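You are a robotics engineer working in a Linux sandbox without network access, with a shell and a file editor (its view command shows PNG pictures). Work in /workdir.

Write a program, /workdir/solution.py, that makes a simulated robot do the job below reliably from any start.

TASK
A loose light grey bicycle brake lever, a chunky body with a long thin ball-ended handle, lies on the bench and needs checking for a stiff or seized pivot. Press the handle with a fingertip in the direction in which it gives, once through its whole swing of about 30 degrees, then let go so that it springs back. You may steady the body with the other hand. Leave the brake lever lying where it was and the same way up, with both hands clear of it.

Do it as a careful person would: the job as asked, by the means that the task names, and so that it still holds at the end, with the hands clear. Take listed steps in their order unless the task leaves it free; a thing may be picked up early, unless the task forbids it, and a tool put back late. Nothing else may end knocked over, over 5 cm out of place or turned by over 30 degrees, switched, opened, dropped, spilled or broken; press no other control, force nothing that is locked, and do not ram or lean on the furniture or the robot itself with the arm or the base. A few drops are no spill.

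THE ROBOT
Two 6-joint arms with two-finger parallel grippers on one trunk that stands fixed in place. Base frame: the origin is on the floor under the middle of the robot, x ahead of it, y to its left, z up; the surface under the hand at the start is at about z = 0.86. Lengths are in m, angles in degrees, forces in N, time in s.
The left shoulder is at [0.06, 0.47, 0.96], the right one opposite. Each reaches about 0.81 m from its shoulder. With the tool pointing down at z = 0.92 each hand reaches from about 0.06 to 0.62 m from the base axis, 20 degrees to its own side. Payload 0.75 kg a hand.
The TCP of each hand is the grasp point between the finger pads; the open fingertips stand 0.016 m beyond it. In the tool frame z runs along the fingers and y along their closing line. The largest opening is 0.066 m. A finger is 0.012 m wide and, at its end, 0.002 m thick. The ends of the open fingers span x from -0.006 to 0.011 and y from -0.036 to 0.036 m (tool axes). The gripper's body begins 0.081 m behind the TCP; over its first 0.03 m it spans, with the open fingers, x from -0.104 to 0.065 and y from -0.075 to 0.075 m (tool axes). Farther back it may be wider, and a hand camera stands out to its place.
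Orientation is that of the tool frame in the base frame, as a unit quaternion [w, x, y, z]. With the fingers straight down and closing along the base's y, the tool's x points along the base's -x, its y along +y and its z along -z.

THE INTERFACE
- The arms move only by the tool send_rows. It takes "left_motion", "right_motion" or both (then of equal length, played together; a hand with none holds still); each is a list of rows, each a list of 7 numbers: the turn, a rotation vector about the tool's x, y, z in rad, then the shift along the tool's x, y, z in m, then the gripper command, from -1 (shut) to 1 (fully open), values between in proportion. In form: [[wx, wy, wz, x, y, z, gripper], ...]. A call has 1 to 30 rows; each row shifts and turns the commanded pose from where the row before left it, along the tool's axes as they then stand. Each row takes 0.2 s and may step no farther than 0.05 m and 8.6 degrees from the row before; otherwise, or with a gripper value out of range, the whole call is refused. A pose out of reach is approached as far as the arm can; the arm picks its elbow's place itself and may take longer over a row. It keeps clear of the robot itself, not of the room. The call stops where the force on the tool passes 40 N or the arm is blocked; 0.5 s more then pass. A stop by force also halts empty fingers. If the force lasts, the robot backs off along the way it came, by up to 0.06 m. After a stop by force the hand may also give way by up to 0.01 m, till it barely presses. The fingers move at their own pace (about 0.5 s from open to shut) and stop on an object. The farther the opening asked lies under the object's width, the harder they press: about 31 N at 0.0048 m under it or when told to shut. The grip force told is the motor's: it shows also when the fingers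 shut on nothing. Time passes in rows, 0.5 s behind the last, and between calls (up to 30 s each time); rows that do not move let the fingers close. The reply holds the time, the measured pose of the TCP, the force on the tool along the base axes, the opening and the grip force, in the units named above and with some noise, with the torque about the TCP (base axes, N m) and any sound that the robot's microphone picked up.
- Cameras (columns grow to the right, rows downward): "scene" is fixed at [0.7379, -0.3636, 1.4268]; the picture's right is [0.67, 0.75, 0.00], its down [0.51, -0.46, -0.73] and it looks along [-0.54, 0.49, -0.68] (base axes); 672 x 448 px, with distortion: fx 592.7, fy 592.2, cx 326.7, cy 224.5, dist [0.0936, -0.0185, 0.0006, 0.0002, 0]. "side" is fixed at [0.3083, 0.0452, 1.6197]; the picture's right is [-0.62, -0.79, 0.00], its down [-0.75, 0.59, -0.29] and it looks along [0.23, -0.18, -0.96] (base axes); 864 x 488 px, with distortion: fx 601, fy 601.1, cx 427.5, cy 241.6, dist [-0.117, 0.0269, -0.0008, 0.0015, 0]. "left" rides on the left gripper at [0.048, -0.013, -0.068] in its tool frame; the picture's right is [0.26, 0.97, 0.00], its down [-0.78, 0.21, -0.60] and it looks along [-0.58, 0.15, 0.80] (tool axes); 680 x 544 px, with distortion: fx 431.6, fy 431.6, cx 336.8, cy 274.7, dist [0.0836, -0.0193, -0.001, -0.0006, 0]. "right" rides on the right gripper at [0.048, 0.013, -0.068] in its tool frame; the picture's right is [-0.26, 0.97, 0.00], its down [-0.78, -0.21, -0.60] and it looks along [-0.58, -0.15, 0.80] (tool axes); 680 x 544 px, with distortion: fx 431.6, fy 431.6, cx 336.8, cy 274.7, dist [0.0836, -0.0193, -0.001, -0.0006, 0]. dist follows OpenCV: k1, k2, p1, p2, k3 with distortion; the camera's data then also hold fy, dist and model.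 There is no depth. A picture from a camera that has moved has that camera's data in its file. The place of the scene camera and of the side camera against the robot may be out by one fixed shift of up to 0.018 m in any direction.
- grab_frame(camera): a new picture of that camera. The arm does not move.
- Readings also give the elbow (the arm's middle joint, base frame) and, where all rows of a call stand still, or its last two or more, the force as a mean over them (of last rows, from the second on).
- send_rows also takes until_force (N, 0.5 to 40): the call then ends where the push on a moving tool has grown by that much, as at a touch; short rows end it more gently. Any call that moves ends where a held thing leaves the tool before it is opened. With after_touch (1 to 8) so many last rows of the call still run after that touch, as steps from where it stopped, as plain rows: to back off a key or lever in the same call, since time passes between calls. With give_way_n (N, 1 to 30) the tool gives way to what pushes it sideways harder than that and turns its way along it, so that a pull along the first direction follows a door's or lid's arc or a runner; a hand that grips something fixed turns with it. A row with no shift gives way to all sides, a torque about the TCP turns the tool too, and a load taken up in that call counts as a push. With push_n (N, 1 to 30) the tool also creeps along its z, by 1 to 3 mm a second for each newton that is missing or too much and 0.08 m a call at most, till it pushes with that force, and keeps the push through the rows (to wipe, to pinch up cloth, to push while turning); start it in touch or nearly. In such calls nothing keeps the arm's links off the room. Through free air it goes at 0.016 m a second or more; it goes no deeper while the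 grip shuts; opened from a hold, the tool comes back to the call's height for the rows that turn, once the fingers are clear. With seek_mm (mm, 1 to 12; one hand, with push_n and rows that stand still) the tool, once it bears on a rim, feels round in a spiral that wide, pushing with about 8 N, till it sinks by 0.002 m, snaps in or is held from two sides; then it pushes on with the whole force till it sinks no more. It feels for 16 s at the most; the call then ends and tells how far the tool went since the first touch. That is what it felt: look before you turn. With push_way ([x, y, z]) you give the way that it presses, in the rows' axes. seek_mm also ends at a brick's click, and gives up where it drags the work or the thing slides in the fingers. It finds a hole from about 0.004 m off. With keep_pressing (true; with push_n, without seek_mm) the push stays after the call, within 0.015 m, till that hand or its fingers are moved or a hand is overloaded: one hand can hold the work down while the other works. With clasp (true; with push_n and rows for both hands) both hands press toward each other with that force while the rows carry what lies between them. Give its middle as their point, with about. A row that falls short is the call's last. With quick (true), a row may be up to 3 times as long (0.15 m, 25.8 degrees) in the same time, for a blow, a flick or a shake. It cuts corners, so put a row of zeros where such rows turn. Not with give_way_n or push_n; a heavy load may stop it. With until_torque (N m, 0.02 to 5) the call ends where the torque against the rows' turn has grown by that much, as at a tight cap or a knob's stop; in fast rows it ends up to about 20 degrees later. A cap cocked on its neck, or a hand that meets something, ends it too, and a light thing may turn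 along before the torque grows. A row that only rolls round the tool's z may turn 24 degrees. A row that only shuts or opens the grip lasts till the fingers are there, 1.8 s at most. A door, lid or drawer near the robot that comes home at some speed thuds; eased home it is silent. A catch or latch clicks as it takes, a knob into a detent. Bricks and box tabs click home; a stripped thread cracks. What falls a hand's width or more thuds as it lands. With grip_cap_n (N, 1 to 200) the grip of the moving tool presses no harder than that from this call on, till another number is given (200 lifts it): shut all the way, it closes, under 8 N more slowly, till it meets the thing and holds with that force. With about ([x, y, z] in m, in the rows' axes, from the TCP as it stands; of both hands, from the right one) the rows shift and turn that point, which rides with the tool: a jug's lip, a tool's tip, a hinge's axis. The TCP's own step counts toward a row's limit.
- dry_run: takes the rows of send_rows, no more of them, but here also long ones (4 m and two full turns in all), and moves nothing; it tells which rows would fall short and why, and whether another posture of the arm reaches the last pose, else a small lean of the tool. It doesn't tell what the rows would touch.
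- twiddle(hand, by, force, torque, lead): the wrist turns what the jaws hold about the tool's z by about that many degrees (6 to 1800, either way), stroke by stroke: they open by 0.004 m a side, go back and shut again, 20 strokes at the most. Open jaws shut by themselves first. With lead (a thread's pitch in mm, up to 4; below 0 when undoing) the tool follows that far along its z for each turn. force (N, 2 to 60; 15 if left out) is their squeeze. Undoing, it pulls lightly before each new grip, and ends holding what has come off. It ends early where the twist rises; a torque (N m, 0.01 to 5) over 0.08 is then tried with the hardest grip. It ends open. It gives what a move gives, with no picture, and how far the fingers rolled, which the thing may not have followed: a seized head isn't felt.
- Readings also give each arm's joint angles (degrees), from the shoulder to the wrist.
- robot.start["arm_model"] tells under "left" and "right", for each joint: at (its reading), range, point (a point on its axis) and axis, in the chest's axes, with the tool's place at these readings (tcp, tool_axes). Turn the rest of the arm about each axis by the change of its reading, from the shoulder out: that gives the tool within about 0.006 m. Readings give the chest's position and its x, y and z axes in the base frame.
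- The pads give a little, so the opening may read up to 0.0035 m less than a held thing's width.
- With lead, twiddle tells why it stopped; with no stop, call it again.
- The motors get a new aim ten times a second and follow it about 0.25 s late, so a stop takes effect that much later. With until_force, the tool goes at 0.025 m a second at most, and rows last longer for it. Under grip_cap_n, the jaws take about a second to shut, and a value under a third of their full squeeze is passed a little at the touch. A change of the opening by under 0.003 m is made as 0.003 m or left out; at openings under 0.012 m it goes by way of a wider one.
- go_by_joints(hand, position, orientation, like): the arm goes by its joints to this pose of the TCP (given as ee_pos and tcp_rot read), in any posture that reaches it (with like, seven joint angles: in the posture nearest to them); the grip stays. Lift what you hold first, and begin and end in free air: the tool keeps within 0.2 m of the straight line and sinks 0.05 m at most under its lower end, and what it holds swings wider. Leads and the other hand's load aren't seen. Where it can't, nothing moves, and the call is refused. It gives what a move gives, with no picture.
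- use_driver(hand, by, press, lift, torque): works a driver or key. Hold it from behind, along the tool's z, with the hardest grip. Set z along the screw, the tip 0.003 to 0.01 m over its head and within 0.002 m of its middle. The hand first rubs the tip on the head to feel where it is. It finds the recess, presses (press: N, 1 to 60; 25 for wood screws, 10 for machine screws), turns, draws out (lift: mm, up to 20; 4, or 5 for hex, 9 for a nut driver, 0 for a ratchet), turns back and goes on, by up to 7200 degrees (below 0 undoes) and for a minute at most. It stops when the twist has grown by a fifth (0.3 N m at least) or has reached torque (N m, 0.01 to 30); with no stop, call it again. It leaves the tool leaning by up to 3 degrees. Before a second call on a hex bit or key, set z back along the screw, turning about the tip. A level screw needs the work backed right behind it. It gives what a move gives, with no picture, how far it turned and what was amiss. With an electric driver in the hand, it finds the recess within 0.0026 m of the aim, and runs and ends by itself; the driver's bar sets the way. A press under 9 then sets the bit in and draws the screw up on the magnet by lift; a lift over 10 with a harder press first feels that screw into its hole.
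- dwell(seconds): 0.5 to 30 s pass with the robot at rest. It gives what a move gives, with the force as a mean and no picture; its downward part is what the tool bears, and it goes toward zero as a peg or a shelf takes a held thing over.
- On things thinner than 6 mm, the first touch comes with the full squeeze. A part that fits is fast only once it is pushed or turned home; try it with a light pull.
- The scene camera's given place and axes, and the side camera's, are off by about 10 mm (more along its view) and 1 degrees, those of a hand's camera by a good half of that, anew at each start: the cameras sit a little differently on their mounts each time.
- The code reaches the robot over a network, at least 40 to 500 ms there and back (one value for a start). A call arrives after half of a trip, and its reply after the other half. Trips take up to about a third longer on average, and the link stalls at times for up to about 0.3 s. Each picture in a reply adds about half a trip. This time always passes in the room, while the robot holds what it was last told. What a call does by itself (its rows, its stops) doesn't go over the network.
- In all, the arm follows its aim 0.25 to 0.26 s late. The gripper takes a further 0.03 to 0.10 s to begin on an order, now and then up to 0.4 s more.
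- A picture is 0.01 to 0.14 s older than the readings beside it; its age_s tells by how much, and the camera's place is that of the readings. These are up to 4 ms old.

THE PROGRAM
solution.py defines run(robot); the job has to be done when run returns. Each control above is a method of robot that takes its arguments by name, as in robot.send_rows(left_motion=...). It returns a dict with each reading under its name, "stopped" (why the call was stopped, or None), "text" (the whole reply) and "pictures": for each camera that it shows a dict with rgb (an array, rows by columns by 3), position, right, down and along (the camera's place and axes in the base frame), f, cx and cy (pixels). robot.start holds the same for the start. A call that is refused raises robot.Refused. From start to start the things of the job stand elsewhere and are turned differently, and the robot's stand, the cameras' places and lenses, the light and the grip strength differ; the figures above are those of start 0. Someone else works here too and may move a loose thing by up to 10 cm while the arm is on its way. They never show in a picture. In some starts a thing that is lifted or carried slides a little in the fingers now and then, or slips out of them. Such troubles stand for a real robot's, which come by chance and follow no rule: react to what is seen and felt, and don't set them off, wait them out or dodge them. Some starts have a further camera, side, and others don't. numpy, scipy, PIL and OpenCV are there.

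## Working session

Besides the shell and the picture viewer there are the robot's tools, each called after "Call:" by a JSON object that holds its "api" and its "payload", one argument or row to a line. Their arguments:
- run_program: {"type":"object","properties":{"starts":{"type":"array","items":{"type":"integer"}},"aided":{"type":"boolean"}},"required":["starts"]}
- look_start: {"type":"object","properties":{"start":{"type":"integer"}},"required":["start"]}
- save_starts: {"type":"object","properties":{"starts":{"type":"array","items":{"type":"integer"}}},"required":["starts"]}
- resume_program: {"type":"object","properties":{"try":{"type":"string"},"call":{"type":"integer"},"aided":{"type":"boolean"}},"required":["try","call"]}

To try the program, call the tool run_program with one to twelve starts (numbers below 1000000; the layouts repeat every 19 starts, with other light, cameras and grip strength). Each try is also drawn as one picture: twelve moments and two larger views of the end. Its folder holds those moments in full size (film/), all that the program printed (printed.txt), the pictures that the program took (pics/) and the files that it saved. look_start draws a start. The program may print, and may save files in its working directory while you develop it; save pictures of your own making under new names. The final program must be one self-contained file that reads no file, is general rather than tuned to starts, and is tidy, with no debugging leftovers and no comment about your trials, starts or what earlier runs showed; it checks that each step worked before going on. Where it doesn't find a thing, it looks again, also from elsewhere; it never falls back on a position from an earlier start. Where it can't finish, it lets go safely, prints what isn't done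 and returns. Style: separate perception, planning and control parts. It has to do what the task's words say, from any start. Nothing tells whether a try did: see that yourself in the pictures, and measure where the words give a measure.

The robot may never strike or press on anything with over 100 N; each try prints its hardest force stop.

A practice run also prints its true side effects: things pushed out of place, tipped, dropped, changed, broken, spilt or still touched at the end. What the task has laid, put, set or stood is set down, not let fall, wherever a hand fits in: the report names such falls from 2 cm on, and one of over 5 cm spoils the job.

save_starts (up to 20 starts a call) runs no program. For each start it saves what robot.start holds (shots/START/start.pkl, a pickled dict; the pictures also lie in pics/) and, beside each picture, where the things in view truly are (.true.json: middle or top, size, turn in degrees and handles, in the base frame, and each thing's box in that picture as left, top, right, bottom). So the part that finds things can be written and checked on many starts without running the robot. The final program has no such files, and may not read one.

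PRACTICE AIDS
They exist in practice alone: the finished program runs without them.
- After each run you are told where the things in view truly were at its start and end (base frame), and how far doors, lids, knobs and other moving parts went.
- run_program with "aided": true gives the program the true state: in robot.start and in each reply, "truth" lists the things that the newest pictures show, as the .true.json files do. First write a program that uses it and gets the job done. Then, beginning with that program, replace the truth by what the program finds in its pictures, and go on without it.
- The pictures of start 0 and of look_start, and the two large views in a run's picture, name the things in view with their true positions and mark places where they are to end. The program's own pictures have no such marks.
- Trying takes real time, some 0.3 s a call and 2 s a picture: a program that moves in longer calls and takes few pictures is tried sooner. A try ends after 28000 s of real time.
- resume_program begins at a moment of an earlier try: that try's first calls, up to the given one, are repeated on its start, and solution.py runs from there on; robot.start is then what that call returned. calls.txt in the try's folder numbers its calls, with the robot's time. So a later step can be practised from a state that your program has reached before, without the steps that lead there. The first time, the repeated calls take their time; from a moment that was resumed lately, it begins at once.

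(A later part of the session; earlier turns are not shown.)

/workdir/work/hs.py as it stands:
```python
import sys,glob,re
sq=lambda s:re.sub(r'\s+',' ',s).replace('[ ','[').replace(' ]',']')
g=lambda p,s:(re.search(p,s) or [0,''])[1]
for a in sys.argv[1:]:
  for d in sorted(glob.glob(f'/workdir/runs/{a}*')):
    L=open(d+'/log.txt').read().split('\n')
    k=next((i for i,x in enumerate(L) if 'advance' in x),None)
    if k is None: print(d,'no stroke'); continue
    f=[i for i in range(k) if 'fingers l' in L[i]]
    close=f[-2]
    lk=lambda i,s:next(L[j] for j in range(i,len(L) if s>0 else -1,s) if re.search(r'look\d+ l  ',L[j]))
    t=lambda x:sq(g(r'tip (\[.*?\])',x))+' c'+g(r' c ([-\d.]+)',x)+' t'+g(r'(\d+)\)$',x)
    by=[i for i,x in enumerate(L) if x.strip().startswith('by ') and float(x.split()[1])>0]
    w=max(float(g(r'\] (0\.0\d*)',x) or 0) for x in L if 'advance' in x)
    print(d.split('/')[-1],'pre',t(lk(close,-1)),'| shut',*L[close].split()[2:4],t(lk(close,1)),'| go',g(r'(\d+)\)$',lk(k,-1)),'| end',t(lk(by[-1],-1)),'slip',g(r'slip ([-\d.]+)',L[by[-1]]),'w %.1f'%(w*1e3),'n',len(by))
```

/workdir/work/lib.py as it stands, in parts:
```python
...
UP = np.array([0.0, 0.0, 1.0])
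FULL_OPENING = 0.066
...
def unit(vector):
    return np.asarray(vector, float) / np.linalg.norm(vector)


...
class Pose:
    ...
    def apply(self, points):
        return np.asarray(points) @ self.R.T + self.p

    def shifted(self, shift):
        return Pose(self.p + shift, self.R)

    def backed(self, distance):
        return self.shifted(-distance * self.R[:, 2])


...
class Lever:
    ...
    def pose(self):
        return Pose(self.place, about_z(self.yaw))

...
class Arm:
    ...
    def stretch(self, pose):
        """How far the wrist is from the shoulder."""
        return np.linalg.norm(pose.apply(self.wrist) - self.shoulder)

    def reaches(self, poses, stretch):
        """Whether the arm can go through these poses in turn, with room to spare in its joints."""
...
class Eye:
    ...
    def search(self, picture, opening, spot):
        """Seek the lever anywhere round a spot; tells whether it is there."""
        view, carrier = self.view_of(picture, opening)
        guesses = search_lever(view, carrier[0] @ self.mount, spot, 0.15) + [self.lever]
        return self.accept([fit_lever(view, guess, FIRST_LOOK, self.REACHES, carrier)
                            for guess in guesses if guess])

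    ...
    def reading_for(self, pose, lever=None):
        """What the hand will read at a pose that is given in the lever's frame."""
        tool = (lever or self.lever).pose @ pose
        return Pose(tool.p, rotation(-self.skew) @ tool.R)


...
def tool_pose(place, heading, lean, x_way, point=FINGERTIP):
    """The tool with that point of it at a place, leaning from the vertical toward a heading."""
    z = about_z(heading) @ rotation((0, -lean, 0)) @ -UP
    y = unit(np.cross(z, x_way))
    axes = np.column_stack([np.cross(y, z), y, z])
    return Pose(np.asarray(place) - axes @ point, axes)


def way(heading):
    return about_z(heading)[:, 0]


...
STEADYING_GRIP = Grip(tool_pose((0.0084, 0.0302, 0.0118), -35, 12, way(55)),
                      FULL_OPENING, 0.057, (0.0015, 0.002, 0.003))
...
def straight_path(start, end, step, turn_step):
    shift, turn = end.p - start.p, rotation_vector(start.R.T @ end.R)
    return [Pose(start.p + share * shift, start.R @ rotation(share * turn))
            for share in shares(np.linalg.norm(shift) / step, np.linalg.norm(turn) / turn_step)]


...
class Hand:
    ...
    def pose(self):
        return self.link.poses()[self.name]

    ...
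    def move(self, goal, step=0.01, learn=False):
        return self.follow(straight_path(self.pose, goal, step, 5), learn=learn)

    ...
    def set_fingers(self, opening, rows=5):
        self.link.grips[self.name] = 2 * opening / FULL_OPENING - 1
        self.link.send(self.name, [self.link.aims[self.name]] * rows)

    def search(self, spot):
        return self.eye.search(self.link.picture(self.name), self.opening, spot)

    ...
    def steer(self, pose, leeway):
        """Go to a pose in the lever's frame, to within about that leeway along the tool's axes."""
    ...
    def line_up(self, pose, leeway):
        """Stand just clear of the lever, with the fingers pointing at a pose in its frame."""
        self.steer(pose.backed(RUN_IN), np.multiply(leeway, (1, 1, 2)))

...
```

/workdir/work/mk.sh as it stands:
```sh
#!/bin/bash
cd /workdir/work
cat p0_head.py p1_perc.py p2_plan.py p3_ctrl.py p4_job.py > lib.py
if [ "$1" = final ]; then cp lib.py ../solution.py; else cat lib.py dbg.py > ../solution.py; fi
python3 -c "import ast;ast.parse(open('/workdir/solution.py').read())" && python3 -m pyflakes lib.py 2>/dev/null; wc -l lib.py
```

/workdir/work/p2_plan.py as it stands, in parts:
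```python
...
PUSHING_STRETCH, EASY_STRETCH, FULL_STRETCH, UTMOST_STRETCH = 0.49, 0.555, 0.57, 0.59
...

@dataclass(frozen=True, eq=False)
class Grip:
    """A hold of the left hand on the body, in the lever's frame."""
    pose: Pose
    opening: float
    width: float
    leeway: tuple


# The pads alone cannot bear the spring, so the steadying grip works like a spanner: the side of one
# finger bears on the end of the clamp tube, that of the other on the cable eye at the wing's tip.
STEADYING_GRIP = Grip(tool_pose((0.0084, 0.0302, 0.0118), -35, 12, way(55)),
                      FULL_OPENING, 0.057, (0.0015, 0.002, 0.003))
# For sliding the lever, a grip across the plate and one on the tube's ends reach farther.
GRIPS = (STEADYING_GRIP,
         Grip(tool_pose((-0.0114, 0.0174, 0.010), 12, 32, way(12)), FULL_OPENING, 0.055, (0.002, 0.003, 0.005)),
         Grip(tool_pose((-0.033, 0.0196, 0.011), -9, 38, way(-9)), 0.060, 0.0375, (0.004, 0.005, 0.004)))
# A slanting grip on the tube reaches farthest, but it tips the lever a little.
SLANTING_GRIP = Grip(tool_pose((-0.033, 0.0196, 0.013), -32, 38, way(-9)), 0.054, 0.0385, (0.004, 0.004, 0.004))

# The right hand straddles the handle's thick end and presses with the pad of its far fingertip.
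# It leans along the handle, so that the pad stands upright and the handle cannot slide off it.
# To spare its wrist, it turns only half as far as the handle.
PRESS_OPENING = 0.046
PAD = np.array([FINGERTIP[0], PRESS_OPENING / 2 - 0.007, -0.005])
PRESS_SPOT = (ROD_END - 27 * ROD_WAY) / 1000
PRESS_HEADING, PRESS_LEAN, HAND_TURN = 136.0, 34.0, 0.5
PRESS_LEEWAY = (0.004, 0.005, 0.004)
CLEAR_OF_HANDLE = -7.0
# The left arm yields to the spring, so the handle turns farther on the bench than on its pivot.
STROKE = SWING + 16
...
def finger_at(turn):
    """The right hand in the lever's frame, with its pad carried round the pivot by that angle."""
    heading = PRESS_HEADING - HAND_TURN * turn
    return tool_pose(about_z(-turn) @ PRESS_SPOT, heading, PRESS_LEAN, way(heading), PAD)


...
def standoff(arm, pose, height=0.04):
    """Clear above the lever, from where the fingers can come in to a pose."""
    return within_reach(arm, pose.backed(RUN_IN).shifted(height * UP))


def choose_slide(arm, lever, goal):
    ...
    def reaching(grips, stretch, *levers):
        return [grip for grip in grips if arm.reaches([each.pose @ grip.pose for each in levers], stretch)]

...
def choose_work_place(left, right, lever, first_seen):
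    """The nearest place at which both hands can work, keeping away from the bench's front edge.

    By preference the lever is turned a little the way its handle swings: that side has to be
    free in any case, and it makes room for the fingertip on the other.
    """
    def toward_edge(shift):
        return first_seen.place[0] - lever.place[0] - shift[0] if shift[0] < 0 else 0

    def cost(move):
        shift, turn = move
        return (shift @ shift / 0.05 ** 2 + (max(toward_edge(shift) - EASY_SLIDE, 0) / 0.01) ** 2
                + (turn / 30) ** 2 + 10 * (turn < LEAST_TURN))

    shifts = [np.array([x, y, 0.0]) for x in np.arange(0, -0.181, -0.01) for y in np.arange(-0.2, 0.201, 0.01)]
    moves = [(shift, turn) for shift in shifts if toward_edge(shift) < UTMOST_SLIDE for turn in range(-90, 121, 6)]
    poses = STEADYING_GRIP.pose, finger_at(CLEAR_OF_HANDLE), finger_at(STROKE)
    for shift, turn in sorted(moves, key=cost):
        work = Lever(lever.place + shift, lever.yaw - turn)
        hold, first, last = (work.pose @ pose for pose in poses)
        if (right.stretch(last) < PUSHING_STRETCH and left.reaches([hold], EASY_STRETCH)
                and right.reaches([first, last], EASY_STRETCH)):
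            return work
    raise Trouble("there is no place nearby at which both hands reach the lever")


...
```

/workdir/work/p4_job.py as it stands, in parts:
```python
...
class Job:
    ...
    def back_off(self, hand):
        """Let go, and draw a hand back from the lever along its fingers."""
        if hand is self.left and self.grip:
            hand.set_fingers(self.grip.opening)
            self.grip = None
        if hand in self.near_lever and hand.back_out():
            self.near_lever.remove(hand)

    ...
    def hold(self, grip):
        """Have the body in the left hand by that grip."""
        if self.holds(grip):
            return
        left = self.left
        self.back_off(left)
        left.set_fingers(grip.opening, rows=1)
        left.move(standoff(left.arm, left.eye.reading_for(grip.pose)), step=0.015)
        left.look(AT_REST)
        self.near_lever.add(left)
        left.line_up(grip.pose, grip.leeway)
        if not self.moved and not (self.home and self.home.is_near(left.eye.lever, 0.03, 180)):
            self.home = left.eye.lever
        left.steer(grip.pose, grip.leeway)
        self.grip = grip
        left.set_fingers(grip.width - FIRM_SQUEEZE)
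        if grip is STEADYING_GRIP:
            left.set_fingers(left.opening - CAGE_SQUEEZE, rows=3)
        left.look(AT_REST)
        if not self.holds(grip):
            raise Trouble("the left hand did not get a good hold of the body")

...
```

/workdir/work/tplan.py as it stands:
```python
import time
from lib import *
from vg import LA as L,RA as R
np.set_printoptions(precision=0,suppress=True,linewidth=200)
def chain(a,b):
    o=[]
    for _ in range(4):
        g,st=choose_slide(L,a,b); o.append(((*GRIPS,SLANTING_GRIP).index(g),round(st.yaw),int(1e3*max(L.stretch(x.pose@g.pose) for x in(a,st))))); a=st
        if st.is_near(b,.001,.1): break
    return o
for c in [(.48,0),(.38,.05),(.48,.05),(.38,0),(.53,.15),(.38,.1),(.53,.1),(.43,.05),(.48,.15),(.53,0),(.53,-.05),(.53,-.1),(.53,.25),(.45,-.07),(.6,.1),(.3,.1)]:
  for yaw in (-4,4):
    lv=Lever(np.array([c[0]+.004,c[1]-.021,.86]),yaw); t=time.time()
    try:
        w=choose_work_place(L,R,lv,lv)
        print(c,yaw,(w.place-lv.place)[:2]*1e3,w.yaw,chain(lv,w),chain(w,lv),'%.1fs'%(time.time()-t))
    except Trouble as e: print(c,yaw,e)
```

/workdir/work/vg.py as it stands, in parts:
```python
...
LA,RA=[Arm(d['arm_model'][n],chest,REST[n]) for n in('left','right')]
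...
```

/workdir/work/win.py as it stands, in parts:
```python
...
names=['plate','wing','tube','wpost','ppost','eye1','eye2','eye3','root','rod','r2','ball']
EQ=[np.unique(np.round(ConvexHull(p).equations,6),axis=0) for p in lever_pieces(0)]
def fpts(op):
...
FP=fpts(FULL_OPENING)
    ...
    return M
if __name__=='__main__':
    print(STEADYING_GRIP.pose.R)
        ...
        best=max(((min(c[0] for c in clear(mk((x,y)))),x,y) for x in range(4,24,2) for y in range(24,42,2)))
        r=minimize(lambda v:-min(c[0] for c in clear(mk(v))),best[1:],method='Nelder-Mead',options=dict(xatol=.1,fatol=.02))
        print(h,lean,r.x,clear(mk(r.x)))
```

```bash
cd /workdir/work; cat > win2.py <<'E'
from win import *
from scipy.optimize import minimize
from vg import LA as L
from multiprocessing import Pool
TIP=[f[:32] for f in FP]
SUB=[f.reshape(21,32,3)[::2,::2].reshape(-1,3) for f in FP]
def cl(pose,sets,backs):
    res=[]
    for f in sets:
        P=np.vstack([pose.backed(b).apply(f) for b in backs])
        d=[(P@e[:,:3].T+e[:,3]).max(1).min() for e in EQ[:10]]
        res.append((round(min(d)*1e3,1),names[int(np.argmin(d))]))
    return res
tipc=lambda p:cl(p,TIP,np.arange(0,0.0281,0.002))
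side=lambda p:cl(p,SUB,[0,.004,.008])
S=STEADYING_GRIP.pose
dw=lambda p:1e3*(p.apply(L.wrist)-S.apply(L.wrist))@unit(way(-25)+0.2*UP)
def mk(v,c): return tool_pose((v[0]/1e3,v[1]/1e3,0.0118),v[3],v[2],way(c+90))
def cost(v,c):
    p=mk(v,c); return -min(min(x[0] for x in tipc(p)),min(x[0] for x in side(p))+2)+max(dw(p)-4,0)*.5+abs(v[3]+35)*.01+max(np.hypot(v[0]-12,v[1]-32)-22,0)
def one(a):
    c,x,y=a
    r=minimize(cost,[x,y,13,-35],args=(c,),method='Nelder-Mead',options=dict(xatol=.2,fatol=.05,maxfev=250,initial_simplex=np.array([x,y,13,-35])+np.vstack([np.zeros(4),np.diag([2,2,3,10])])))
    p=mk(r.x,c); return c,r.x,tipc(p),side(p),round(dw(p),1),round(min(min(x[0] for x in side(q)) for q in straight_path(p,S,.002,2)),1)
if __name__=='__main__':
    print(tipc(S),side(S),L.wrist)
    for r in Pool(4).map(one,[(-35,9,30),(-40,10,32),(-45,12,33),(-45,18,30),(-50,15,35),(-50,23,34),(-55,18,37),(-55,26,34)]): print(str(r).replace('np.float64',''))
E
time OMP_NUM_THREADS=1 python3 win2.py
```

```text
[(np.float64(3.5), 'wing'), (np.float64(3.2), 'plate')] [(np.float64(2.8), 'wing'), (np.float64(3.8), 'plate')] [-0.  -0.  -0.2]
(-35, array([  8.4,  28.2,  18.6, -35. ]), [((4.1), 'wing'), ((4.1), 'plate')], [((3.2), 'root'), ((2.2), 'tube')], (-23.5), (2.8))
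(-40, array([  9.8,  31. ,  13.4, -35. ]), [((4.4), 'wing'), ((4.4), 'plate')], [((3.1), 'root'), ((4.1), 'plate')], (-4.5), (2.8))
(-45, array([ 13. ,  32.9,  14.9, -35. ]), [((5.2), 'wing'), ((5.3), 'wing')], [((3.2), 'root'), ((4.6), 'wing')], (-8.8), (2.8))
(-45, array([ 15. ,  32.9,  17. , -35. ]), [((5.3), 'wing'), ((5.3), 'wing')], [((3.4), 'eye3'), ((4.6), 'wing')], (-14.5), (2.8))
(-50, array([ 17.7,  34. ,  14.9, -38. ]), [((6.7), 'wing'), ((6.3), 'wing')], [((3.9), 'eye3'), ((5.5), 'plate')], (-4.8), (2.8))
(-50, array([ 20. ,  34.3,  16.2, -27.4]), [((7.2), 'eye2'), ((6.0), 'wing')], [((4.0), 'eye3'), ((5.2), 'plate')], (-9.0), (2.8))
(-55, array([ 21.3,  34.9,  14.5, -47.5]), [((6.9), 'eye3'), ((7.7), 'wing')], [((4.4), 'eye3'), ((7.1), 'plate')], (1.9), (2.8))
(-55, array([ 24.4,  34.6,  17.2, -35. ]), [((6.8), 'eye3'), ((6.9), 'wing')], [((4.8), 'eye3'), ((6.3), 'wing')], (-8.6), (2.8))
real	0m1.253s
user	0m1.741s
sys	0m0.107s
```

```bash
cd /workdir/work; mkdir -p bak/f1 && cp p?_*.py bak/f1/; python3 tplan.py > /tmp/plan_old.txt
python3 - <<'E'
import re
s=open('p2_plan.py').read()
old=s[s.index('@dataclass(frozen=True, eq=False)\nclass Grip'):s.index('# For sliding the lever, a grip across')]
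new='''@dataclass(frozen=True, eq=False)
class Grip:
    """A hold of the left hand on the body, in the lever's frame.

    Where there is little room, the fingers come down at an entry beside it and slide in from there.
    """
    pose: Pose
    opening: float
    width: float
    leeway: tuple
    entry: Pose = None

    @property
    def way_in(self):
        """The poses that the fingers go through, each with its leeway."""
        return [(self.entry, ENTRY_LEEWAY)] * bool(self.entry) + [(self.pose, self.leeway)]

    def poses(self, *levers):
        """The hand's poses as it takes the lever at the first of these places and slides it to the others."""
        return [levers[0].pose @ pose for pose, _ in self.way_in] + [lever.pose @ self.pose for lever in levers[1:]]


ENTRY_LEEWAY = (0.0025, 0.0025, 0.004)
# The pads alone cannot bear the spring, so the steadying grip works like a spanner: the side of one
# finger bears on the end of the clamp tube, that of the other on the cable eye at the wing's tip.
STEADYING_GRIP = Grip(tool_pose((0.0087, 0.0300, 0.0118), -35, 12, way(55)),
                      FULL_OPENING, 0.057, (0.0015, 0.002, 0.003),
                      entry=tool_pose((0.0177, 0.0340, 0.0118), -38, 15, way(40)))
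'''
s=s.replace(old,new)
s=s.replace("arm.reaches([each.pose @ grip.pose for each in levers], stretch)","arm.reaches(grip.poses(*levers), stretch)")
s=s.replace('''    poses = STEADYING_GRIP.pose, finger_at(CLEAR_OF_HANDLE), finger_at(STROKE)
''','''    stroke = finger_at(CLEAR_OF_HANDLE), finger_at(STROKE)
''')
s=s.replace('''        hold, first, last = (work.pose @ pose for pose in poses)
        if (right.stretch(last) < PUSHING_STRETCH and left.reaches([hold], EASY_STRETCH)
''','''        first, last = (work.pose @ pose for pose in stroke)
        if (right.stretch(last) < PUSHING_STRETCH and left.reaches(STEADYING_GRIP.poses(work), EASY_STRETCH)
''')
open('p2_plan.py','w').write(s)
s=open('p4_job.py').read()
s=s.replace('''        left = self.left
        self.back_off(left)
        left.set_fingers(grip.opening, rows=1)
        left.move(standoff(left.arm, left.eye.reading_for(grip.pose)), step=0.015)
''','''        left, (entry, leeway) = self.left, grip.way_in[0]
        self.back_off(left)
        left.set_fingers(grip.opening, rows=1)
        left.move(standoff(left.arm, left.eye.reading_for(entry)), step=0.015)
''')
s=s.replace("        left.line_up(grip.pose, grip.leeway)\n","        left.line_up(entry, leeway)\n")
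s=s.replace("        left.steer(grip.pose, grip.leeway)\n","        for pose, leeway in grip.way_in:\n            left.steer(pose, leeway)\n")
open('p4_job.py','w').write(s)
E
./mk.sh; python3 tplan.py > /tmp/plan_new.txt; paste -d'\n' /tmp/plan_old.txt /tmp/plan_new.txt | cut -c1-170 | head -48
cat > w3.py <<'E'
from win2 import *
for g in (*GRIPS,SLANTING_GRIP):
    F=fpts(g.opening); T=[f[:32] for f in F]; U=[f.reshape(21,32,3)[::2,::2].reshape(-1,3) for f in F]
    p=g.way_in[0][0]
    print(str((cl(p,T,np.arange(0,.0281,.002)),cl(p,U,[0,.004,.008]))).replace('np.float64',''),g.leeway)
E
python3 w3.py
```

```text
1142 lib.py
(0.48, 0) -4 [-60.  30.] -28 [(2, -28, 514)] [(2, -4, 514)] 0.1s
(0.48, 0) -4 [-60.  30.] -28 [(2, -28, 514)] [(2, -4, 514)] 0.2s
(0.48, 0) 4 [-50.  40.] -32 [(2, -32, 532)] [(2, 4, 532)] 0.2s
(0.48, 0) 4 [-70.  20.] -26 [(2, -26, 532)] [(2, 4, 532)] 0.3s
(0.38, 0.05) -4 [-20. -10.] -16 [(0, -16, 502)] [(0, -4, 502)] 0.1s
(0.38, 0.05) -4 [-20. -10.] -16 [(0, -16, 502)] [(0, -4, 502)] 0.1s
(0.38, 0.05) 4 [  0. -10.] -20 [(0, -20, 515)] [(0, 4, 515)] 0.2s
(0.38, 0.05) 4 [  0. -10.] -20 [(0, -20, 515)] [(0, 4, 515)] 0.2s
(0.48, 0.05) -4 [-30.  20.] -40 [(1, -40, 537)] [(1, -4, 537)] 0.2s
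(0.48, 0.05) -4 [-50.   0.] -34 [(1, -34, 537)] [(1, -4, 537)] 0.3s
(0.48, 0.05) 4 [-50.   0.] -32 [(1, -32, 552)] [(1, 4, 552)] 0.3s
(0.48, 0.05) 4 [-50.   0.] -32 [(1, -32, 552)] [(1, 4, 552)] 0.3s
(0.38, 0) -4 [0. 0.] -16 [(0, -16, 544)] [(0, -4, 544)] 0.1s
(0.38, 0) -4 [0. 0.] -16 [(0, -16, 545)] [(0, -4, 545)] 0.1s
(0.38, 0) 4 [  0. -10.] -14 [(0, -14, 552)] [(0, 4, 552)] 0.1s
(0.38, 0) 4 [  0. -10.] -14 [(0, -14, 552)] [(0, 4, 552)] 0.1s
(0.53, 0.15) -4 [-70. -50.] -46 [(0, -46, 548)] [(0, -4, 548)] 0.2s
(0.53, 0.15) -4 [-70. -50.] -46 [(0, -46, 548)] [(0, -4, 548)] 0.2s
(0.53, 0.15) 4 [-60. -40.] -50 [(0, -50, 554)] [(0, 4, 554)] 0.2s
(0.53, 0.15) 4 [-70. -30.] -50 [(0, -50, 541)] [(0, 4, 541)] 0.2s
(0.38, 0.1) -4 [-20. -20.] -22 [(0, -22, 474)] [(0, -4, 474)] 0.1s
(0.38, 0.1) -4 [-20. -20.] -22 [(0, -22, 474)] [(0, -4, 474)] 0.2s
(0.38, 0.1) 4 [-10. -10.] -26 [(0, -26, 475)] [(0, 4, 475)] 0.2s
(0.38, 0.1) 4 [-10. -10.] -26 [(0, -26, 475)] [(0, 4, 475)] 0.3s
(0.53, 0.1) -4 [-70.   0.] -46 [(1, -46, 528)] [(1, -4, 528)] 0.2s
(0.53, 0.1) -4 [-70.   0.] -46 [(1, -46, 528)] [(1, -4, 528)] 0.2s
(0.53, 0.1) 4 [-60.  10.] -50 [(1, -23, 542), (0, -50, 554)] [(0, 4, 554), (1, 4, 542)] 0.3s
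(0.53, 0.1) 4 [-70.  10.] -50 [(1, -23, 542), (0, -50, 546)] [(0, 4, 546), (1, 4, 542)] 0.4s
(0.43, 0.05) -4 [-20.   0.] -28 [(0, -28, 533)] [(0, -4, 533)] 0.2s
(0.43, 0.05) -4 [-20.   0.] -28 [(0, -28, 533)] [(0, -4, 533)] 0.2s
(0.43, 0.05) 4 [-20. -20.] -26 [(0, -26, 544)] [(0, 4, 544)] 0.3s
(0.43, 0.05) 4 [-20. -20.] -26 [(0, -26, 545)] [(0, 4, 545)] 0.4s
(0.48, 0.15) -4 [-30. -40.] -46 [(0, -46, 535)] [(0, -4, 535)] 0.3s
(0.48, 0.15) -4 [-30. -40.] -46 [(0, -46, 535)] [(0, -4, 535)] 0.4s
(0.48, 0.15) 4 [-20. -30.] -50 [(0, -50, 540)] [(0, 4, 540)] 0.4s
(0.48, 0.15) 4 [-20. -30.] -50 [(0, -50, 540)] [(0, 4, 540)] 0.5s
(0.53, 0) -4 [-80.  70.] -40 [(2, -22, 541), (0, -40, 554)] [(0, -4, 554), (2, -4, 541)] 0.2s
(0.53, 0) -4 [-70. 100.] -46 [(2, -25, 541), (0, -46, 548)] [(0, -4, 548), (2, -4, 541)] 0.3s
(0.53, 0) 4 [-80.  80.] -44 [(2, -20, 557), (0, -44, 551)] [(0, 4, 551), (2, 4, 557)] 0.4s
(0.53, 0) 4 [-80.  80.] -44 [(2, -20, 557), (0, -44, 552)] [(0, 4, 552), (2, 4, 557)] 0.4s
(0.53, -0.05) -4 [-80. 120.] -40 [(3, -13, 556), (0, -40, 554)] [(0, -4, 554), (3, -4, 556)] 0.5s
(0.53, -0.05) -4 [-70. 150.] -46 [(3, -14, 556), (0, -46, 548)] [(0, -4, 548), (3, -4, 556)] 0.7s
(0.53, -0.05) 4 [-80. 130.] -44 [(3, -8, 566), (0, -44, 551)] [(0, 4, 551), (3, 4, 566)] 0.6s
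(0.53, -0.05) 4 [-80. 130.] -44 [(3, -8, 566), (0, -44, 552)] [(0, 4, 552), (3, 4, 566)] 0.7s
(0.53, -0.1) -4 the lever is out of the left hand's reach
(0.53, -0.1) -4 the lever is out of the left hand's reach
(0.53, -0.1) 4 the lever is out of the left hand's reach
(0.53, -0.1) 4 the lever is out of the left hand's reach
([((6.6), 'wing'), ((6.3), 'plate')], [((3.8), 'eye3'), ((5.5), 'plate')]) (0.0015, 0.002, 0.003)
([((3.2), 'plate'), ((3.1), 'plate')], [((3.5), 'plate'), ((2.9), 'plate')]) (0.002, 0.003, 0.005)
([((8.9), 'plate'), ((7.3), 'plate')], [((8.9), 'plate'), ((7.1), 'plate')]) (0.004, 0.005, 0.004)
([((4.0), 'tube'), ((6.2), 'tube')], [((4.0), 'tube'), ((6.2), 'tube')]) (0.004, 0.004, 0.004)
```

```bash
cd /workdir/work; sed -i 's/tool_pose((0.0087, 0.0300, 0.0118), -35/tool_pose((0.0084, 0.0302, 0.0118), -35/' p2_plan.py; ./mk.sh; cat > w4.py <<'E'
from win2 import *
g=GRIPS[1]
for dx in (0,-4,-8,-12,-16):
    best=[]
    for dy in np.arange(-5,4,1.):
        p=g.pose.shifted(np.array([dx,dy,0])/1e3)
        best.append((min(x[0] for x in tipc(p)),min(x[0] for x in side(p)),dy,min(min(x[0] for x in side(q)) for q in straight_path(p,g.pose,.002,2))))
    print(dx,str(sorted(best)[-2:]).replace('np.float64',''))
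E
python3 w4.py
python3 - <<'E'
import glob,re
# how the run-ins to the plate grip went in the logged tries
n=0
for d in sorted(glob.glob('/workdir/runs/02[0-58]*')):
    try: L=open(d+'/log.txt').read().split('\n')
    except: continue
    for i,x in enumerate(L):
        m=re.search(r'look\d+ l .*tip \[(.*?)\] c ([-\d.]+).*?(\d+)\)$',x)
        if m and 'move<steer<hold' in L[i-1]:
            c=float(m[2])
            if -84<c<-70:
                n+=1
                if int(m[3])>0 or 'FAILED' in x: print(d[-14:],m[1],c,m[3],'FAILED' in x)
print(n)
E
```

```text
1142 lib.py
0 [((2.2), (2.6), (1.0), (2.9)), ((3.1), (2.9), (0.0), (2.9))]
-4 [((3.5), (3.2), (-2.0), (2.9)), ((3.8), (3.8), (-1.0), (2.9))]
-8 [((3.7), (4.1), (-3.0), (2.9)), ((4.5), (4.5), (-2.0), (2.9))]
-12 [((4.1), (3.8), (-1.0), (2.9)), ((4.8), (4.7), (-2.0), (2.9))]
-16 [((5.0), (4.6), (0.0), (2.8)), ((5.2), (5.5), (-1.0), (2.9))]
7
```

```bash
cd /workdir/work; python3 - <<'E'
import glob,re,collections
st=collections.Counter()
for d in sorted(glob.glob('/workdir/runs/0*')):
    if int(d.split('/')[-1][:3])<17: continue
    try: L=open(d+'/log.txt').read().split('\n')
    except: continue
    for i,x in enumerate(L):
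        m=re.search(r'look\d+ l .*tip \[(.*?)\] c ([-\d.]+).*?(\d+)\)$',x)
        if m and 'move<steer<hold' in L[i-1]:
            c=float(m[2]); t=[float(v) for v in m[1].split()]
            k='plate' if -90<c<-68 and t[0]>-22 else 'tube' if t[0]<-22 else 'steady'
            st[k]+=1
            if int(m[3])>2 or 'FAILED' in x: print(d[-14:],k,m[1],c,m[3],'FAILED' in x)
print(st)
E
```

```text
ns/025_start42 steady 10.2 28.1  4.1 -37.7 16 False
ns/025_start42 steady  8.3 30.7 10.7 -32.3 3 False
ns/025_start54 steady  8.5 31.6 13.4 -37.9 17 False
/028_start1140 steady  8.9 30.4 13.4 -38.8 17 True
/028_start1140 steady 12.3 27.7 11.1 -38.9 17 True
/028_start1542 steady 11.7 31.8 14.2 -41.1 17 True
Counter({'steady': 31, 'plate': 7, 'tube': 6})
```

```bash
cd /workdir/work; python3 - <<'E'
s=open('p2_plan.py').read()
s=s.replace('''way(12)), FULL_OPENING, 0.055, (0.002, 0.003, 0.005)),
''','''way(12)), FULL_OPENING, 0.055, (0.002, 0.003, 0.005),
              entry=tool_pose((-0.0214, 0.0154, 0.010), 12, 32, way(12))),
''')
open('p2_plan.py','w').write(s)
E
./mk.sh; sed -n 20,62p p2_plan.py; cat > ri.py <<'E'
import sys,glob,re
sq=lambda s:re.sub(r'\s+',' ',s).replace('[ ','[').replace(' ]',']')
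for a in sys.argv[1:]:
  for d in sorted(glob.glob(f'/workdir/runs/{a}*')):
    L=open(d+'/log.txt').read().split('\n'); out=''
    for i,x in enumerate(L):
        m=re.search(r'look\d+ l .*tip \[(.*?)\] c ([-\d.]+).*?(\d+)\)$',x)
        if m and 'move<hold' in L[i-1]: out+='\n  '
        if m and '<steer<' in L[i-1]:
            t=[round(float(v)) for v in m[1].split()]
            out+=f" {'u' if 'line_up' in L[i-1] else ''}{t[0]},{t[1]},{t[2]}"+(f' TILT{m[3]}' if int(m[3])>1 else '')+' FAILED'*('FAILED' in x)
        if 'TROUBLE' in x: out+=' '+x
    print(d.split('/')[-1],out)
E
```

```text
1143 lib.py


def way(heading):
    return about_z(heading)[:, 0]


@dataclass(frozen=True, eq=False)
class Grip:
    """A hold of the left hand on the body, in the lever's frame.

    Where there is little room, the fingers come down at an entry beside it and slide in from there.
    """
    pose: Pose
    opening: float
    width: float
    leeway: tuple
    entry: Pose = None

    @property
    def way_in(self):
        """The poses that the fingers go through, each with its leeway."""
        return [(self.entry, ENTRY_LEEWAY)] * bool(self.entry) + [(self.pose, self.leeway)]

    def poses(self, *levers):
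        """The hand's poses as it takes the lever at the first of these places and slides it to the others."""
        return [levers[0].pose @ pose for pose, _ in self.way_in] + [lever.pose @ self.pose for lever in levers[1:]]


ENTRY_LEEWAY = (0.0025, 0.0025, 0.004)
# The pads alone cannot bear the spring, so the steadying grip works like a spanner: the side of one
# finger bears on the end of the clamp tube, that of the other on the cable eye at the wing's tip.
STEADYING_GRIP = Grip(tool_pose((0.0084, 0.0302, 0.0118), -35, 12, way(55)),
                      FULL_OPENING, 0.057, (0.0015, 0.002, 0.003),
                      entry=tool_pose((0.0177, 0.0340, 0.0118), -38, 15, way(40)))
# For sliding the lever, a grip across the plate and one on the tube's ends reach farther.
GRIPS = (STEADYING_GRIP,
         Grip(tool_pose((-0.0114, 0.0174, 0.010), 12, 32, way(12)), FULL_OPENING, 0.055, (0.002, 0.003, 0.005),
              entry=tool_pose((-0.0214, 0.0154, 0.010), 12, 32, way(12))),
         Grip(tool_pose((-0.033, 0.0196, 0.011), -9, 38, way(-9)), 0.060, 0.0375, (0.004, 0.005, 0.004)))
# A slanting grip on the tube reaches farthest, but it tips the lever a little.
SLANTING_GRIP = Grip(tool_pose((-0.033, 0.0196, 0.013), -32, 38, way(-9)), 0.054, 0.0385, (0.004, 0.004, 0.004))

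# The right hand straddles the handle's thick end and presses with the pad of its far fingertip.
```

Call:
{"api": "run_program", "payload": {
  "starts": [1542,1140,42,54,34,2882],
  "aided": true
}}

```text
start 1542: the program ran to its end; ended at 139 s after 116 calls; force stops 0; side effects: none; picture: runs/029_start1542/film.png
truly, at the start (base frame, m): brake lever arm middle [0.549, -0.008, 0.903], turned to -0.0 degrees (shut 0.0, open 30.0); brake lever middle [0.48, 0.05, 0.882], turned -90.0 degrees; sanding block middle [0.64, -0.23, 0.875], turned -170.0 degrees; right bench drawer middle [0.524, -0.25, 0.723], slid to 0.0 (shut 0.0, open 0.34); spanner middle [0.63, 0.22, 0.864], turned -96.0 degrees; scooter wheel middle [0.71, 0.0, 0.885], turned -180.0 degrees; short mudguard middle [0.44, -0.55, 0.886], turned -92.0 degrees
truly, at the end (base frame, m): brake lever arm middle [0.551, -0.008, 0.903], turned to -0.0 degrees (shut 0.0, open 30.0); brake lever middle [0.481, 0.049, 0.882], turned -89.0 degrees; short mudguard middle [0.44, -0.55, 0.886], turned -92.0 degrees; sanding block middle [0.64, -0.23, 0.875], turned -170.0 degrees; spanner middle [0.63, 0.22, 0.864], turned -96.0 degrees; right bench drawer middle [0.524, -0.25, 0.723], slid to 0.0 (shut 0.0, open 0.34); cross screwdriver middle [0.61, 0.46, 0.875], turned -85.0 degrees; hex key middle [0.71, 0.26, 0.862], turned -110.0 degrees; nut middle [0.69, 0.32, 0.864], turned -140.0 degrees; nut middle [0.69, 0.355, 0.864], turned -160.0 degrees; nut middle [0.69, 0.39, 0.864], turned -180.0 degrees
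truly, parts that move: brake lever arm turns from 0 (shut) to 30 (open) degrees: -0 at the start, -0 to 30 on the way, -0 at the end; right bench drawer slides from 0 (shut) to 340 (open) mm: 0 at the start, 0 to 0 on the way, 0 at the end
The handle gave 30 degrees.
The handle sprang back.
The lever lies where it was.

start 1140: the program ran to its end; ended at 125 s after 100 calls; force stops 0; side effects: none; picture: runs/029_start1140/film.png
truly, at the start (base frame, m): brake lever arm middle [0.549, -0.059, 0.903], turned to -0.0 degrees (shut 0.0, open 30.0); brake lever middle [0.48, 0.0, 0.882], turned -90.0 degrees; spanner middle [0.63, 0.17, 0.864], turned -96.0 degrees; sanding block middle [0.64, -0.28, 0.875], turned -170.0 degrees; right bench drawer middle [0.524, -0.3, 0.723], slid to 0.0 (shut 0.0, open 0.34); hex key middle [0.71, 0.21, 0.862], turned -110.0 degrees; nut middle [0.69, 0.27, 0.864], turned -140.0 degrees; scooter wheel middle [0.71, -0.05, 0.885], turned 180.0 degrees; nut middle [0.69, 0.305, 0.864], turned -160.0 degrees; cross screwdriver middle [0.61, 0.41, 0.875], turned -85.0 degrees; hub nut middle [0.77, 0.095, 0.944], turned 180.0 degrees; short mudguard middle [0.44, -0.6, 0.886], turned -92.0 degrees; nut middle [0.69, 0.34, 0.864], turned 180.0 degrees; wheel hub middle [0.77, 0.095, 0.909], turned 180.0 degrees
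truly, at the end (base frame, m): brake lever arm middle [0.549, -0.058, 0.903], turned to -0.0 degrees (shut 0.0, open 30.0); brake lever middle [0.48, 0.001, 0.882], turned -91.0 degrees; sanding block middle [0.64, -0.28, 0.875], turned -170.0 degrees; spanner middle [0.63, 0.17, 0.864], turned -96.0 degrees; right bench drawer middle [0.524, -0.3, 0.723], slid to 0.0 (shut 0.0, open 0.34); short mudguard middle [0.44, -0.6, 0.886], turned -92.0 degrees; cross screwdriver middle [0.61, 0.41, 0.875], turned -85.0 degrees; nut middle [0.69, 0.27, 0.864], turned -140.0 degrees; nut middle [0.69, 0.305, 0.864], turned -160.0 degrees; hex key middle [0.71, 0.21, 0.862], turned -110.0 degrees; nut middle [0.69, 0.34, 0.864], turned 180.0 degrees
truly, parts that move: brake lever arm turns from 0 (shut) to 30 (open) degrees: -0 at the start, -0 to 30 on the way, -0 at the end; right bench drawer slides from 0 (shut) to 340 (open) mm: 0 at the start, 0 to 0 on the way, 0 at the end; gauge needle turns from 0 (shut) to 240 (open) degrees: -0 at the start, -0 to -0 on the way, -0 at the end
The handle gave 30 degrees.
The handle sprang back.
The lever lies where it was.

start 42: the program ran to its end; ended at 112 s after 88 calls; force stops 0; side effects: none; picture: runs/029_start42/film.png
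truly, at the start (base frame, m): brake lever arm middle [0.449, -0.058, 0.903], turned to -0.0 degrees (shut 0.0, open 30.0); brake lever middle [0.38, 0.0, 0.882], turned -90.0 degrees; sanding block middle [0.54, -0.28, 0.875], turned -170.0 degrees; scooter wheel middle [0.61, -0.05, 0.885], turned 180.0 degrees; right bench drawer middle [0.424, -0.3, 0.723], slid to 0.0 (shut 0.0, open 0.34); spanner middle [0.53, 0.17, 0.864], turned -96.0 degrees; sponge middle [0.68, -0.29, 0.876]; hub nut middle [0.67, 0.095, 0.944], turned 180.0 degrees; hex key middle [0.61, 0.21, 0.862], turned -110.0 degrees; wheel hub middle [0.67, 0.095, 0.909], turned 180.0 degrees; nut middle [0.59, 0.27, 0.864], turned -140.0 degrees
truly, at the end (base frame, m): brake lever arm middle [0.45, -0.059, 0.903], turned to -0.0 degrees (shut 0.0, open 30.0); sanding block middle [0.54, -0.28, 0.875], turned -170.0 degrees; spanner middle [0.53, 0.17, 0.864], turned -96.0 degrees; brake lever middle [0.381, 0.0, 0.882], turned -91.0 degrees; cross screwdriver middle [0.51, 0.41, 0.875], turned -85.0 degrees; right bench drawer middle [0.424, -0.3, 0.723], slid to 0.0 (shut 0.0, open 0.34); nut middle [0.59, 0.27, 0.864], turned -140.0 degrees; nut middle [0.59, 0.305, 0.864], turned -160.0 degrees; hex key middle [0.61, 0.21, 0.862], turned -110.0 degrees; tyre lever middle [0.346, -0.221, 0.707], turned -174.0 degrees; nut middle [0.59, 0.34, 0.864], turned 180.0 degrees; short mudguard middle [0.34, -0.6, 0.886], turned -92.0 degrees; sponge middle [0.68, -0.29, 0.876]; scooter wheel middle [0.61, -0.05, 0.885], turned 180.0 degrees; hub nut middle [0.67, 0.095, 0.944], turned 180.0 degrees; grease tin middle [0.67, 0.31, 0.874], turned 180.0 degrees
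truly, parts that move: brake lever arm turns from 0 (shut) to 30 (open) degrees: -0 at the start, -0 to 30 on the way, -0 at the end; right bench drawer slides from 0 (shut) to 340 (open) mm: 0 at the start, 0 to 0 on the way, 0 at the end; gauge needle turns from 0 (shut) to 240 (open) degrees: -0 at the start, -0 to -0 on the way, -0 at the end
The handle gave 29 degrees.
The handle sprang back.
The lever lies where it was.

start 54: the program ran to its end; ended at 155 s after 114 calls; force stops 0; side effects: none; picture: runs/029_start54/film.png
truly, at the start (base frame, m): brake lever arm middle [0.599, -0.059, 0.903], turned to -0.0 degrees (shut 0.0, open 30.0); brake lever middle [0.53, 0.0, 0.882], turned -90.0 degrees; spanner middle [0.68, 0.17, 0.864], turned -96.0 degrees; sanding block middle [0.69, -0.28, 0.875], turned -170.0 degrees; right bench drawer middle [0.574, -0.3, 0.723], slid to 0.0 (shut 0.0, open 0.34); hex key middle [0.76, 0.21, 0.862], turned -110.0 degrees
truly, at the end (base frame, m): brake lever arm middle [0.598, -0.059, 0.903], turned to -0.0 degrees (shut 0.0, open 30.0); brake lever middle [0.529, -0.001, 0.882], turned -90.0 degrees; sanding block middle [0.69, -0.28, 0.875], turned -170.0 degrees; short mudguard middle [0.49, -0.6, 0.886], turned -92.0 degrees; right bench drawer middle [0.574, -0.3, 0.723], slid to 0.0 (shut 0.0, open 0.34); spanner middle [0.68, 0.17, 0.864], turned -96.0 degrees; cross screwdriver middle [0.66, 0.41, 0.875], turned -85.0 degrees
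truly, parts that move: brake lever arm turns from 0 (shut) to 30 (open) degrees: -0 at the start, -0 to 30 on the way, -0 at the end; right bench drawer slides from 0 (shut) to 340 (open) mm: 0 at the start, 0 to 0 on the way, 0 at the end
The handle gave 29 degrees.
The handle sprang back.
The lever lies where it was.

start 34: the program ran to its end; ended at 117 s after 88 calls; force stops 0; side effects: none; picture: runs/029_start34/film.png
truly, at the start (base frame, m): brake lever arm middle [0.549, 0.092, 0.903], turned to -0.0 degrees (shut 0.0, open 30.0); brake lever middle [0.48, 0.15, 0.882], turned -90.0 degrees; sanding block middle [0.64, -0.13, 0.875], turned -170.0 degrees; spanner middle [0.63, 0.32, 0.864], turned -96.0 degrees; right bench drawer middle [0.524, -0.15, 0.723], slid to 0.0 (shut 0.0, open 0.34)
truly, at the end (base frame, m): brake lever arm middle [0.547, 0.09, 0.903], turned to -0.0 degrees (shut 0.0, open 30.0); brake lever middle [0.478, 0.149, 0.882], turned -90.0 degrees; short mudguard middle [0.44, -0.45, 0.886], turned -92.0 degrees; spanner middle [0.63, 0.32, 0.864], turned -96.0 degrees; sanding block middle [0.64, -0.13, 0.875], turned -170.0 degrees; right bench drawer middle [0.524, -0.15, 0.723], slid to 0.0 (shut 0.0, open 0.34); hex key middle [0.71, 0.36, 0.862], turned -110.0 degrees; scooter wheel middle [0.71, 0.1, 0.885], turned -180.0 degrees
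truly, parts that move: brake lever arm turns from 0 (shut) to 30 (open) degrees: -0 at the start, -0 to 30 on the way, -0 at the end; right bench drawer slides from 0 (shut) to 340 (open) mm: 0 at the start, 0 to 0 on the way, 0 at the end
The handle gave 32 degrees.
The handle sprang back.
The lever lies where it was.

start 2882: the program ran to its end; ended at 149 s after 110 calls; force stops 0; side effects: none; picture: runs/029_start2882/film.png
truly, at the start (base frame, m): brake lever arm middle [0.549, -0.009, 0.903], turned to -0.0 degrees (shut 0.0, open 30.0); brake lever middle [0.48, 0.05, 0.882], turned -90.0 degrees; spanner middle [0.63, 0.22, 0.864], turned -96.0 degrees; sanding block middle [0.64, -0.23, 0.875], turned -170.0 degrees; right bench drawer middle [0.524, -0.25, 0.723], slid to 0.0 (shut 0.0, open 0.34); hex key middle [0.71, 0.26, 0.862], turned -110.0 degrees; scooter wheel middle [0.71, 0.0, 0.885], turned 180.0 degrees; nut middle [0.69, 0.32, 0.864], turned -140.0 degrees
truly, at the end (base frame, m): brake lever arm middle [0.549, -0.011, 0.903], turned to -0.0 degrees (shut 0.0, open 30.0); brake lever middle [0.479, 0.047, 0.882], turned -90.0 degrees; short mudguard middle [0.44, -0.55, 0.886], turned -92.0 degrees; sanding block middle [0.64, -0.23, 0.875], turned -170.0 degrees; spanner middle [0.63, 0.22, 0.864], turned -96.0 degrees; right bench drawer middle [0.524, -0.25, 0.723], slid to 0.0 (shut 0.0, open 0.34); cross screwdriver middle [0.61, 0.46, 0.875], turned -85.0 degrees
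truly, parts that move: brake lever arm turns from 0 (shut) to 30 (open) degrees: -0 at the start, -0 to 30 on the way, -0 at the end; right bench drawer slides from 0 (shut) to 340 (open) mm: 0 at the start, 0 to 0 on the way, 0 at the end; gauge needle turns from 0 (shut) to 240 (open) degrees: -0 at the start, -0 to -0 on the way, -0 at the end
The handle gave 31 degrees.
The handle sprang back.
The lever lies where it was.
```

```bash
cd /workdir/work; python3 ri.py 029; python3 hs.py 029
```

```text
029_start1140 
   u-50,24,30 -32,17,15
   u9,41,37 u11,40,35 18,34,10 8,30,11
   u-52,20,39 -38,20,5 -29,19,20 -32,20,8
029_start1542 
   u-39,11,32 u-37,11,35 -21,15,9 -14,18,8 -13,18,9
   u16,40,38 u13,39,38 17,34,13 7,32,8 7,30,12 10,30,12
   u-38,11,38 -26,17,5 -21,13,11 -12,18,7
029_start2882 
   u-37,13,32 -20,13,11 -13,16,9
   u13,39,40 18,32,11 8,32,8 8,29,11
   u-36,12,34 -25,16,8 -22,13,9 -10,14,11 -12,16,10
029_start34 
   u11,39,38 18,32,12 9,29,12
   u11,39,39 18,33,11 10,31,13
029_start42 
   u11,37,37 18,32,12 11,32,12 9,30,12
   u12,40,39 16,33,9 TILT3 11,31,11 10,28,17 8,30,12
029_start54 
   u-52,24,30 -34,19,12
   u11,39,36 17,35,11 9,31,13
   u12,40,40 15,36,9 9,32,12
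   u-50,18,35 u-52,24,35 -35,19,12
029_start1140 pre [8.5 30.5 11.3] c-33.6 t0 | shut 56.4 32.7 [9. 28.4 11.5] c-36.7 t2 | go 5 | end [9. 28.4 11.4] c-32.4 t5 slip 1.7 w 58.7 n 8
029_start1542 pre [10. 30.3 12.5] c-34.8 t0 | shut 56.4 20.9 [9. 29.4 12.6] c-37.7 t0 | go 0 | end [14.3 35.7 11.6] c-22.1 t2 slip 13.0 w 66.2 n 9
029_start2882 pre [8.3 29.2 11.4] c-35.0 t0 | shut 56.6 25.8 [8.8 28.3 11.9] c-35.7 t2 | go 7 | end [10.8 30.6 10.4] c-29.8 t5 slip 4.7 w 61.1 n 9
029_start34 pre [9.4 29.4 11.5] c-34.2 t0 | shut 56.6 26.1 [9. 28.9 11.5] c-35.6 t0 | go 3 | end [11.8 31.7 10.] c-30.6 t1 slip 4.3 w 60.5 n 8
029_start42 pre [9.1 29.5 12.5] c-34.5 t0 | shut 56.6 32.1 [8.6 28.7 12.4] c-36.3 t1 | go 1 | end [9.3 29.1 12.2] c-31.7 t4 slip 2.5 w 58.9 n 7
029_start54 pre [9.3 31.1 13.2] c-34.6 t0 | shut 56.2 32.3 [8.8 29.1 12.9] c-38.2 t1 | go 1 | end [9.5 29.7 11.9] c-32.1 t1 slip 2.7 w 59.0 n 8
```

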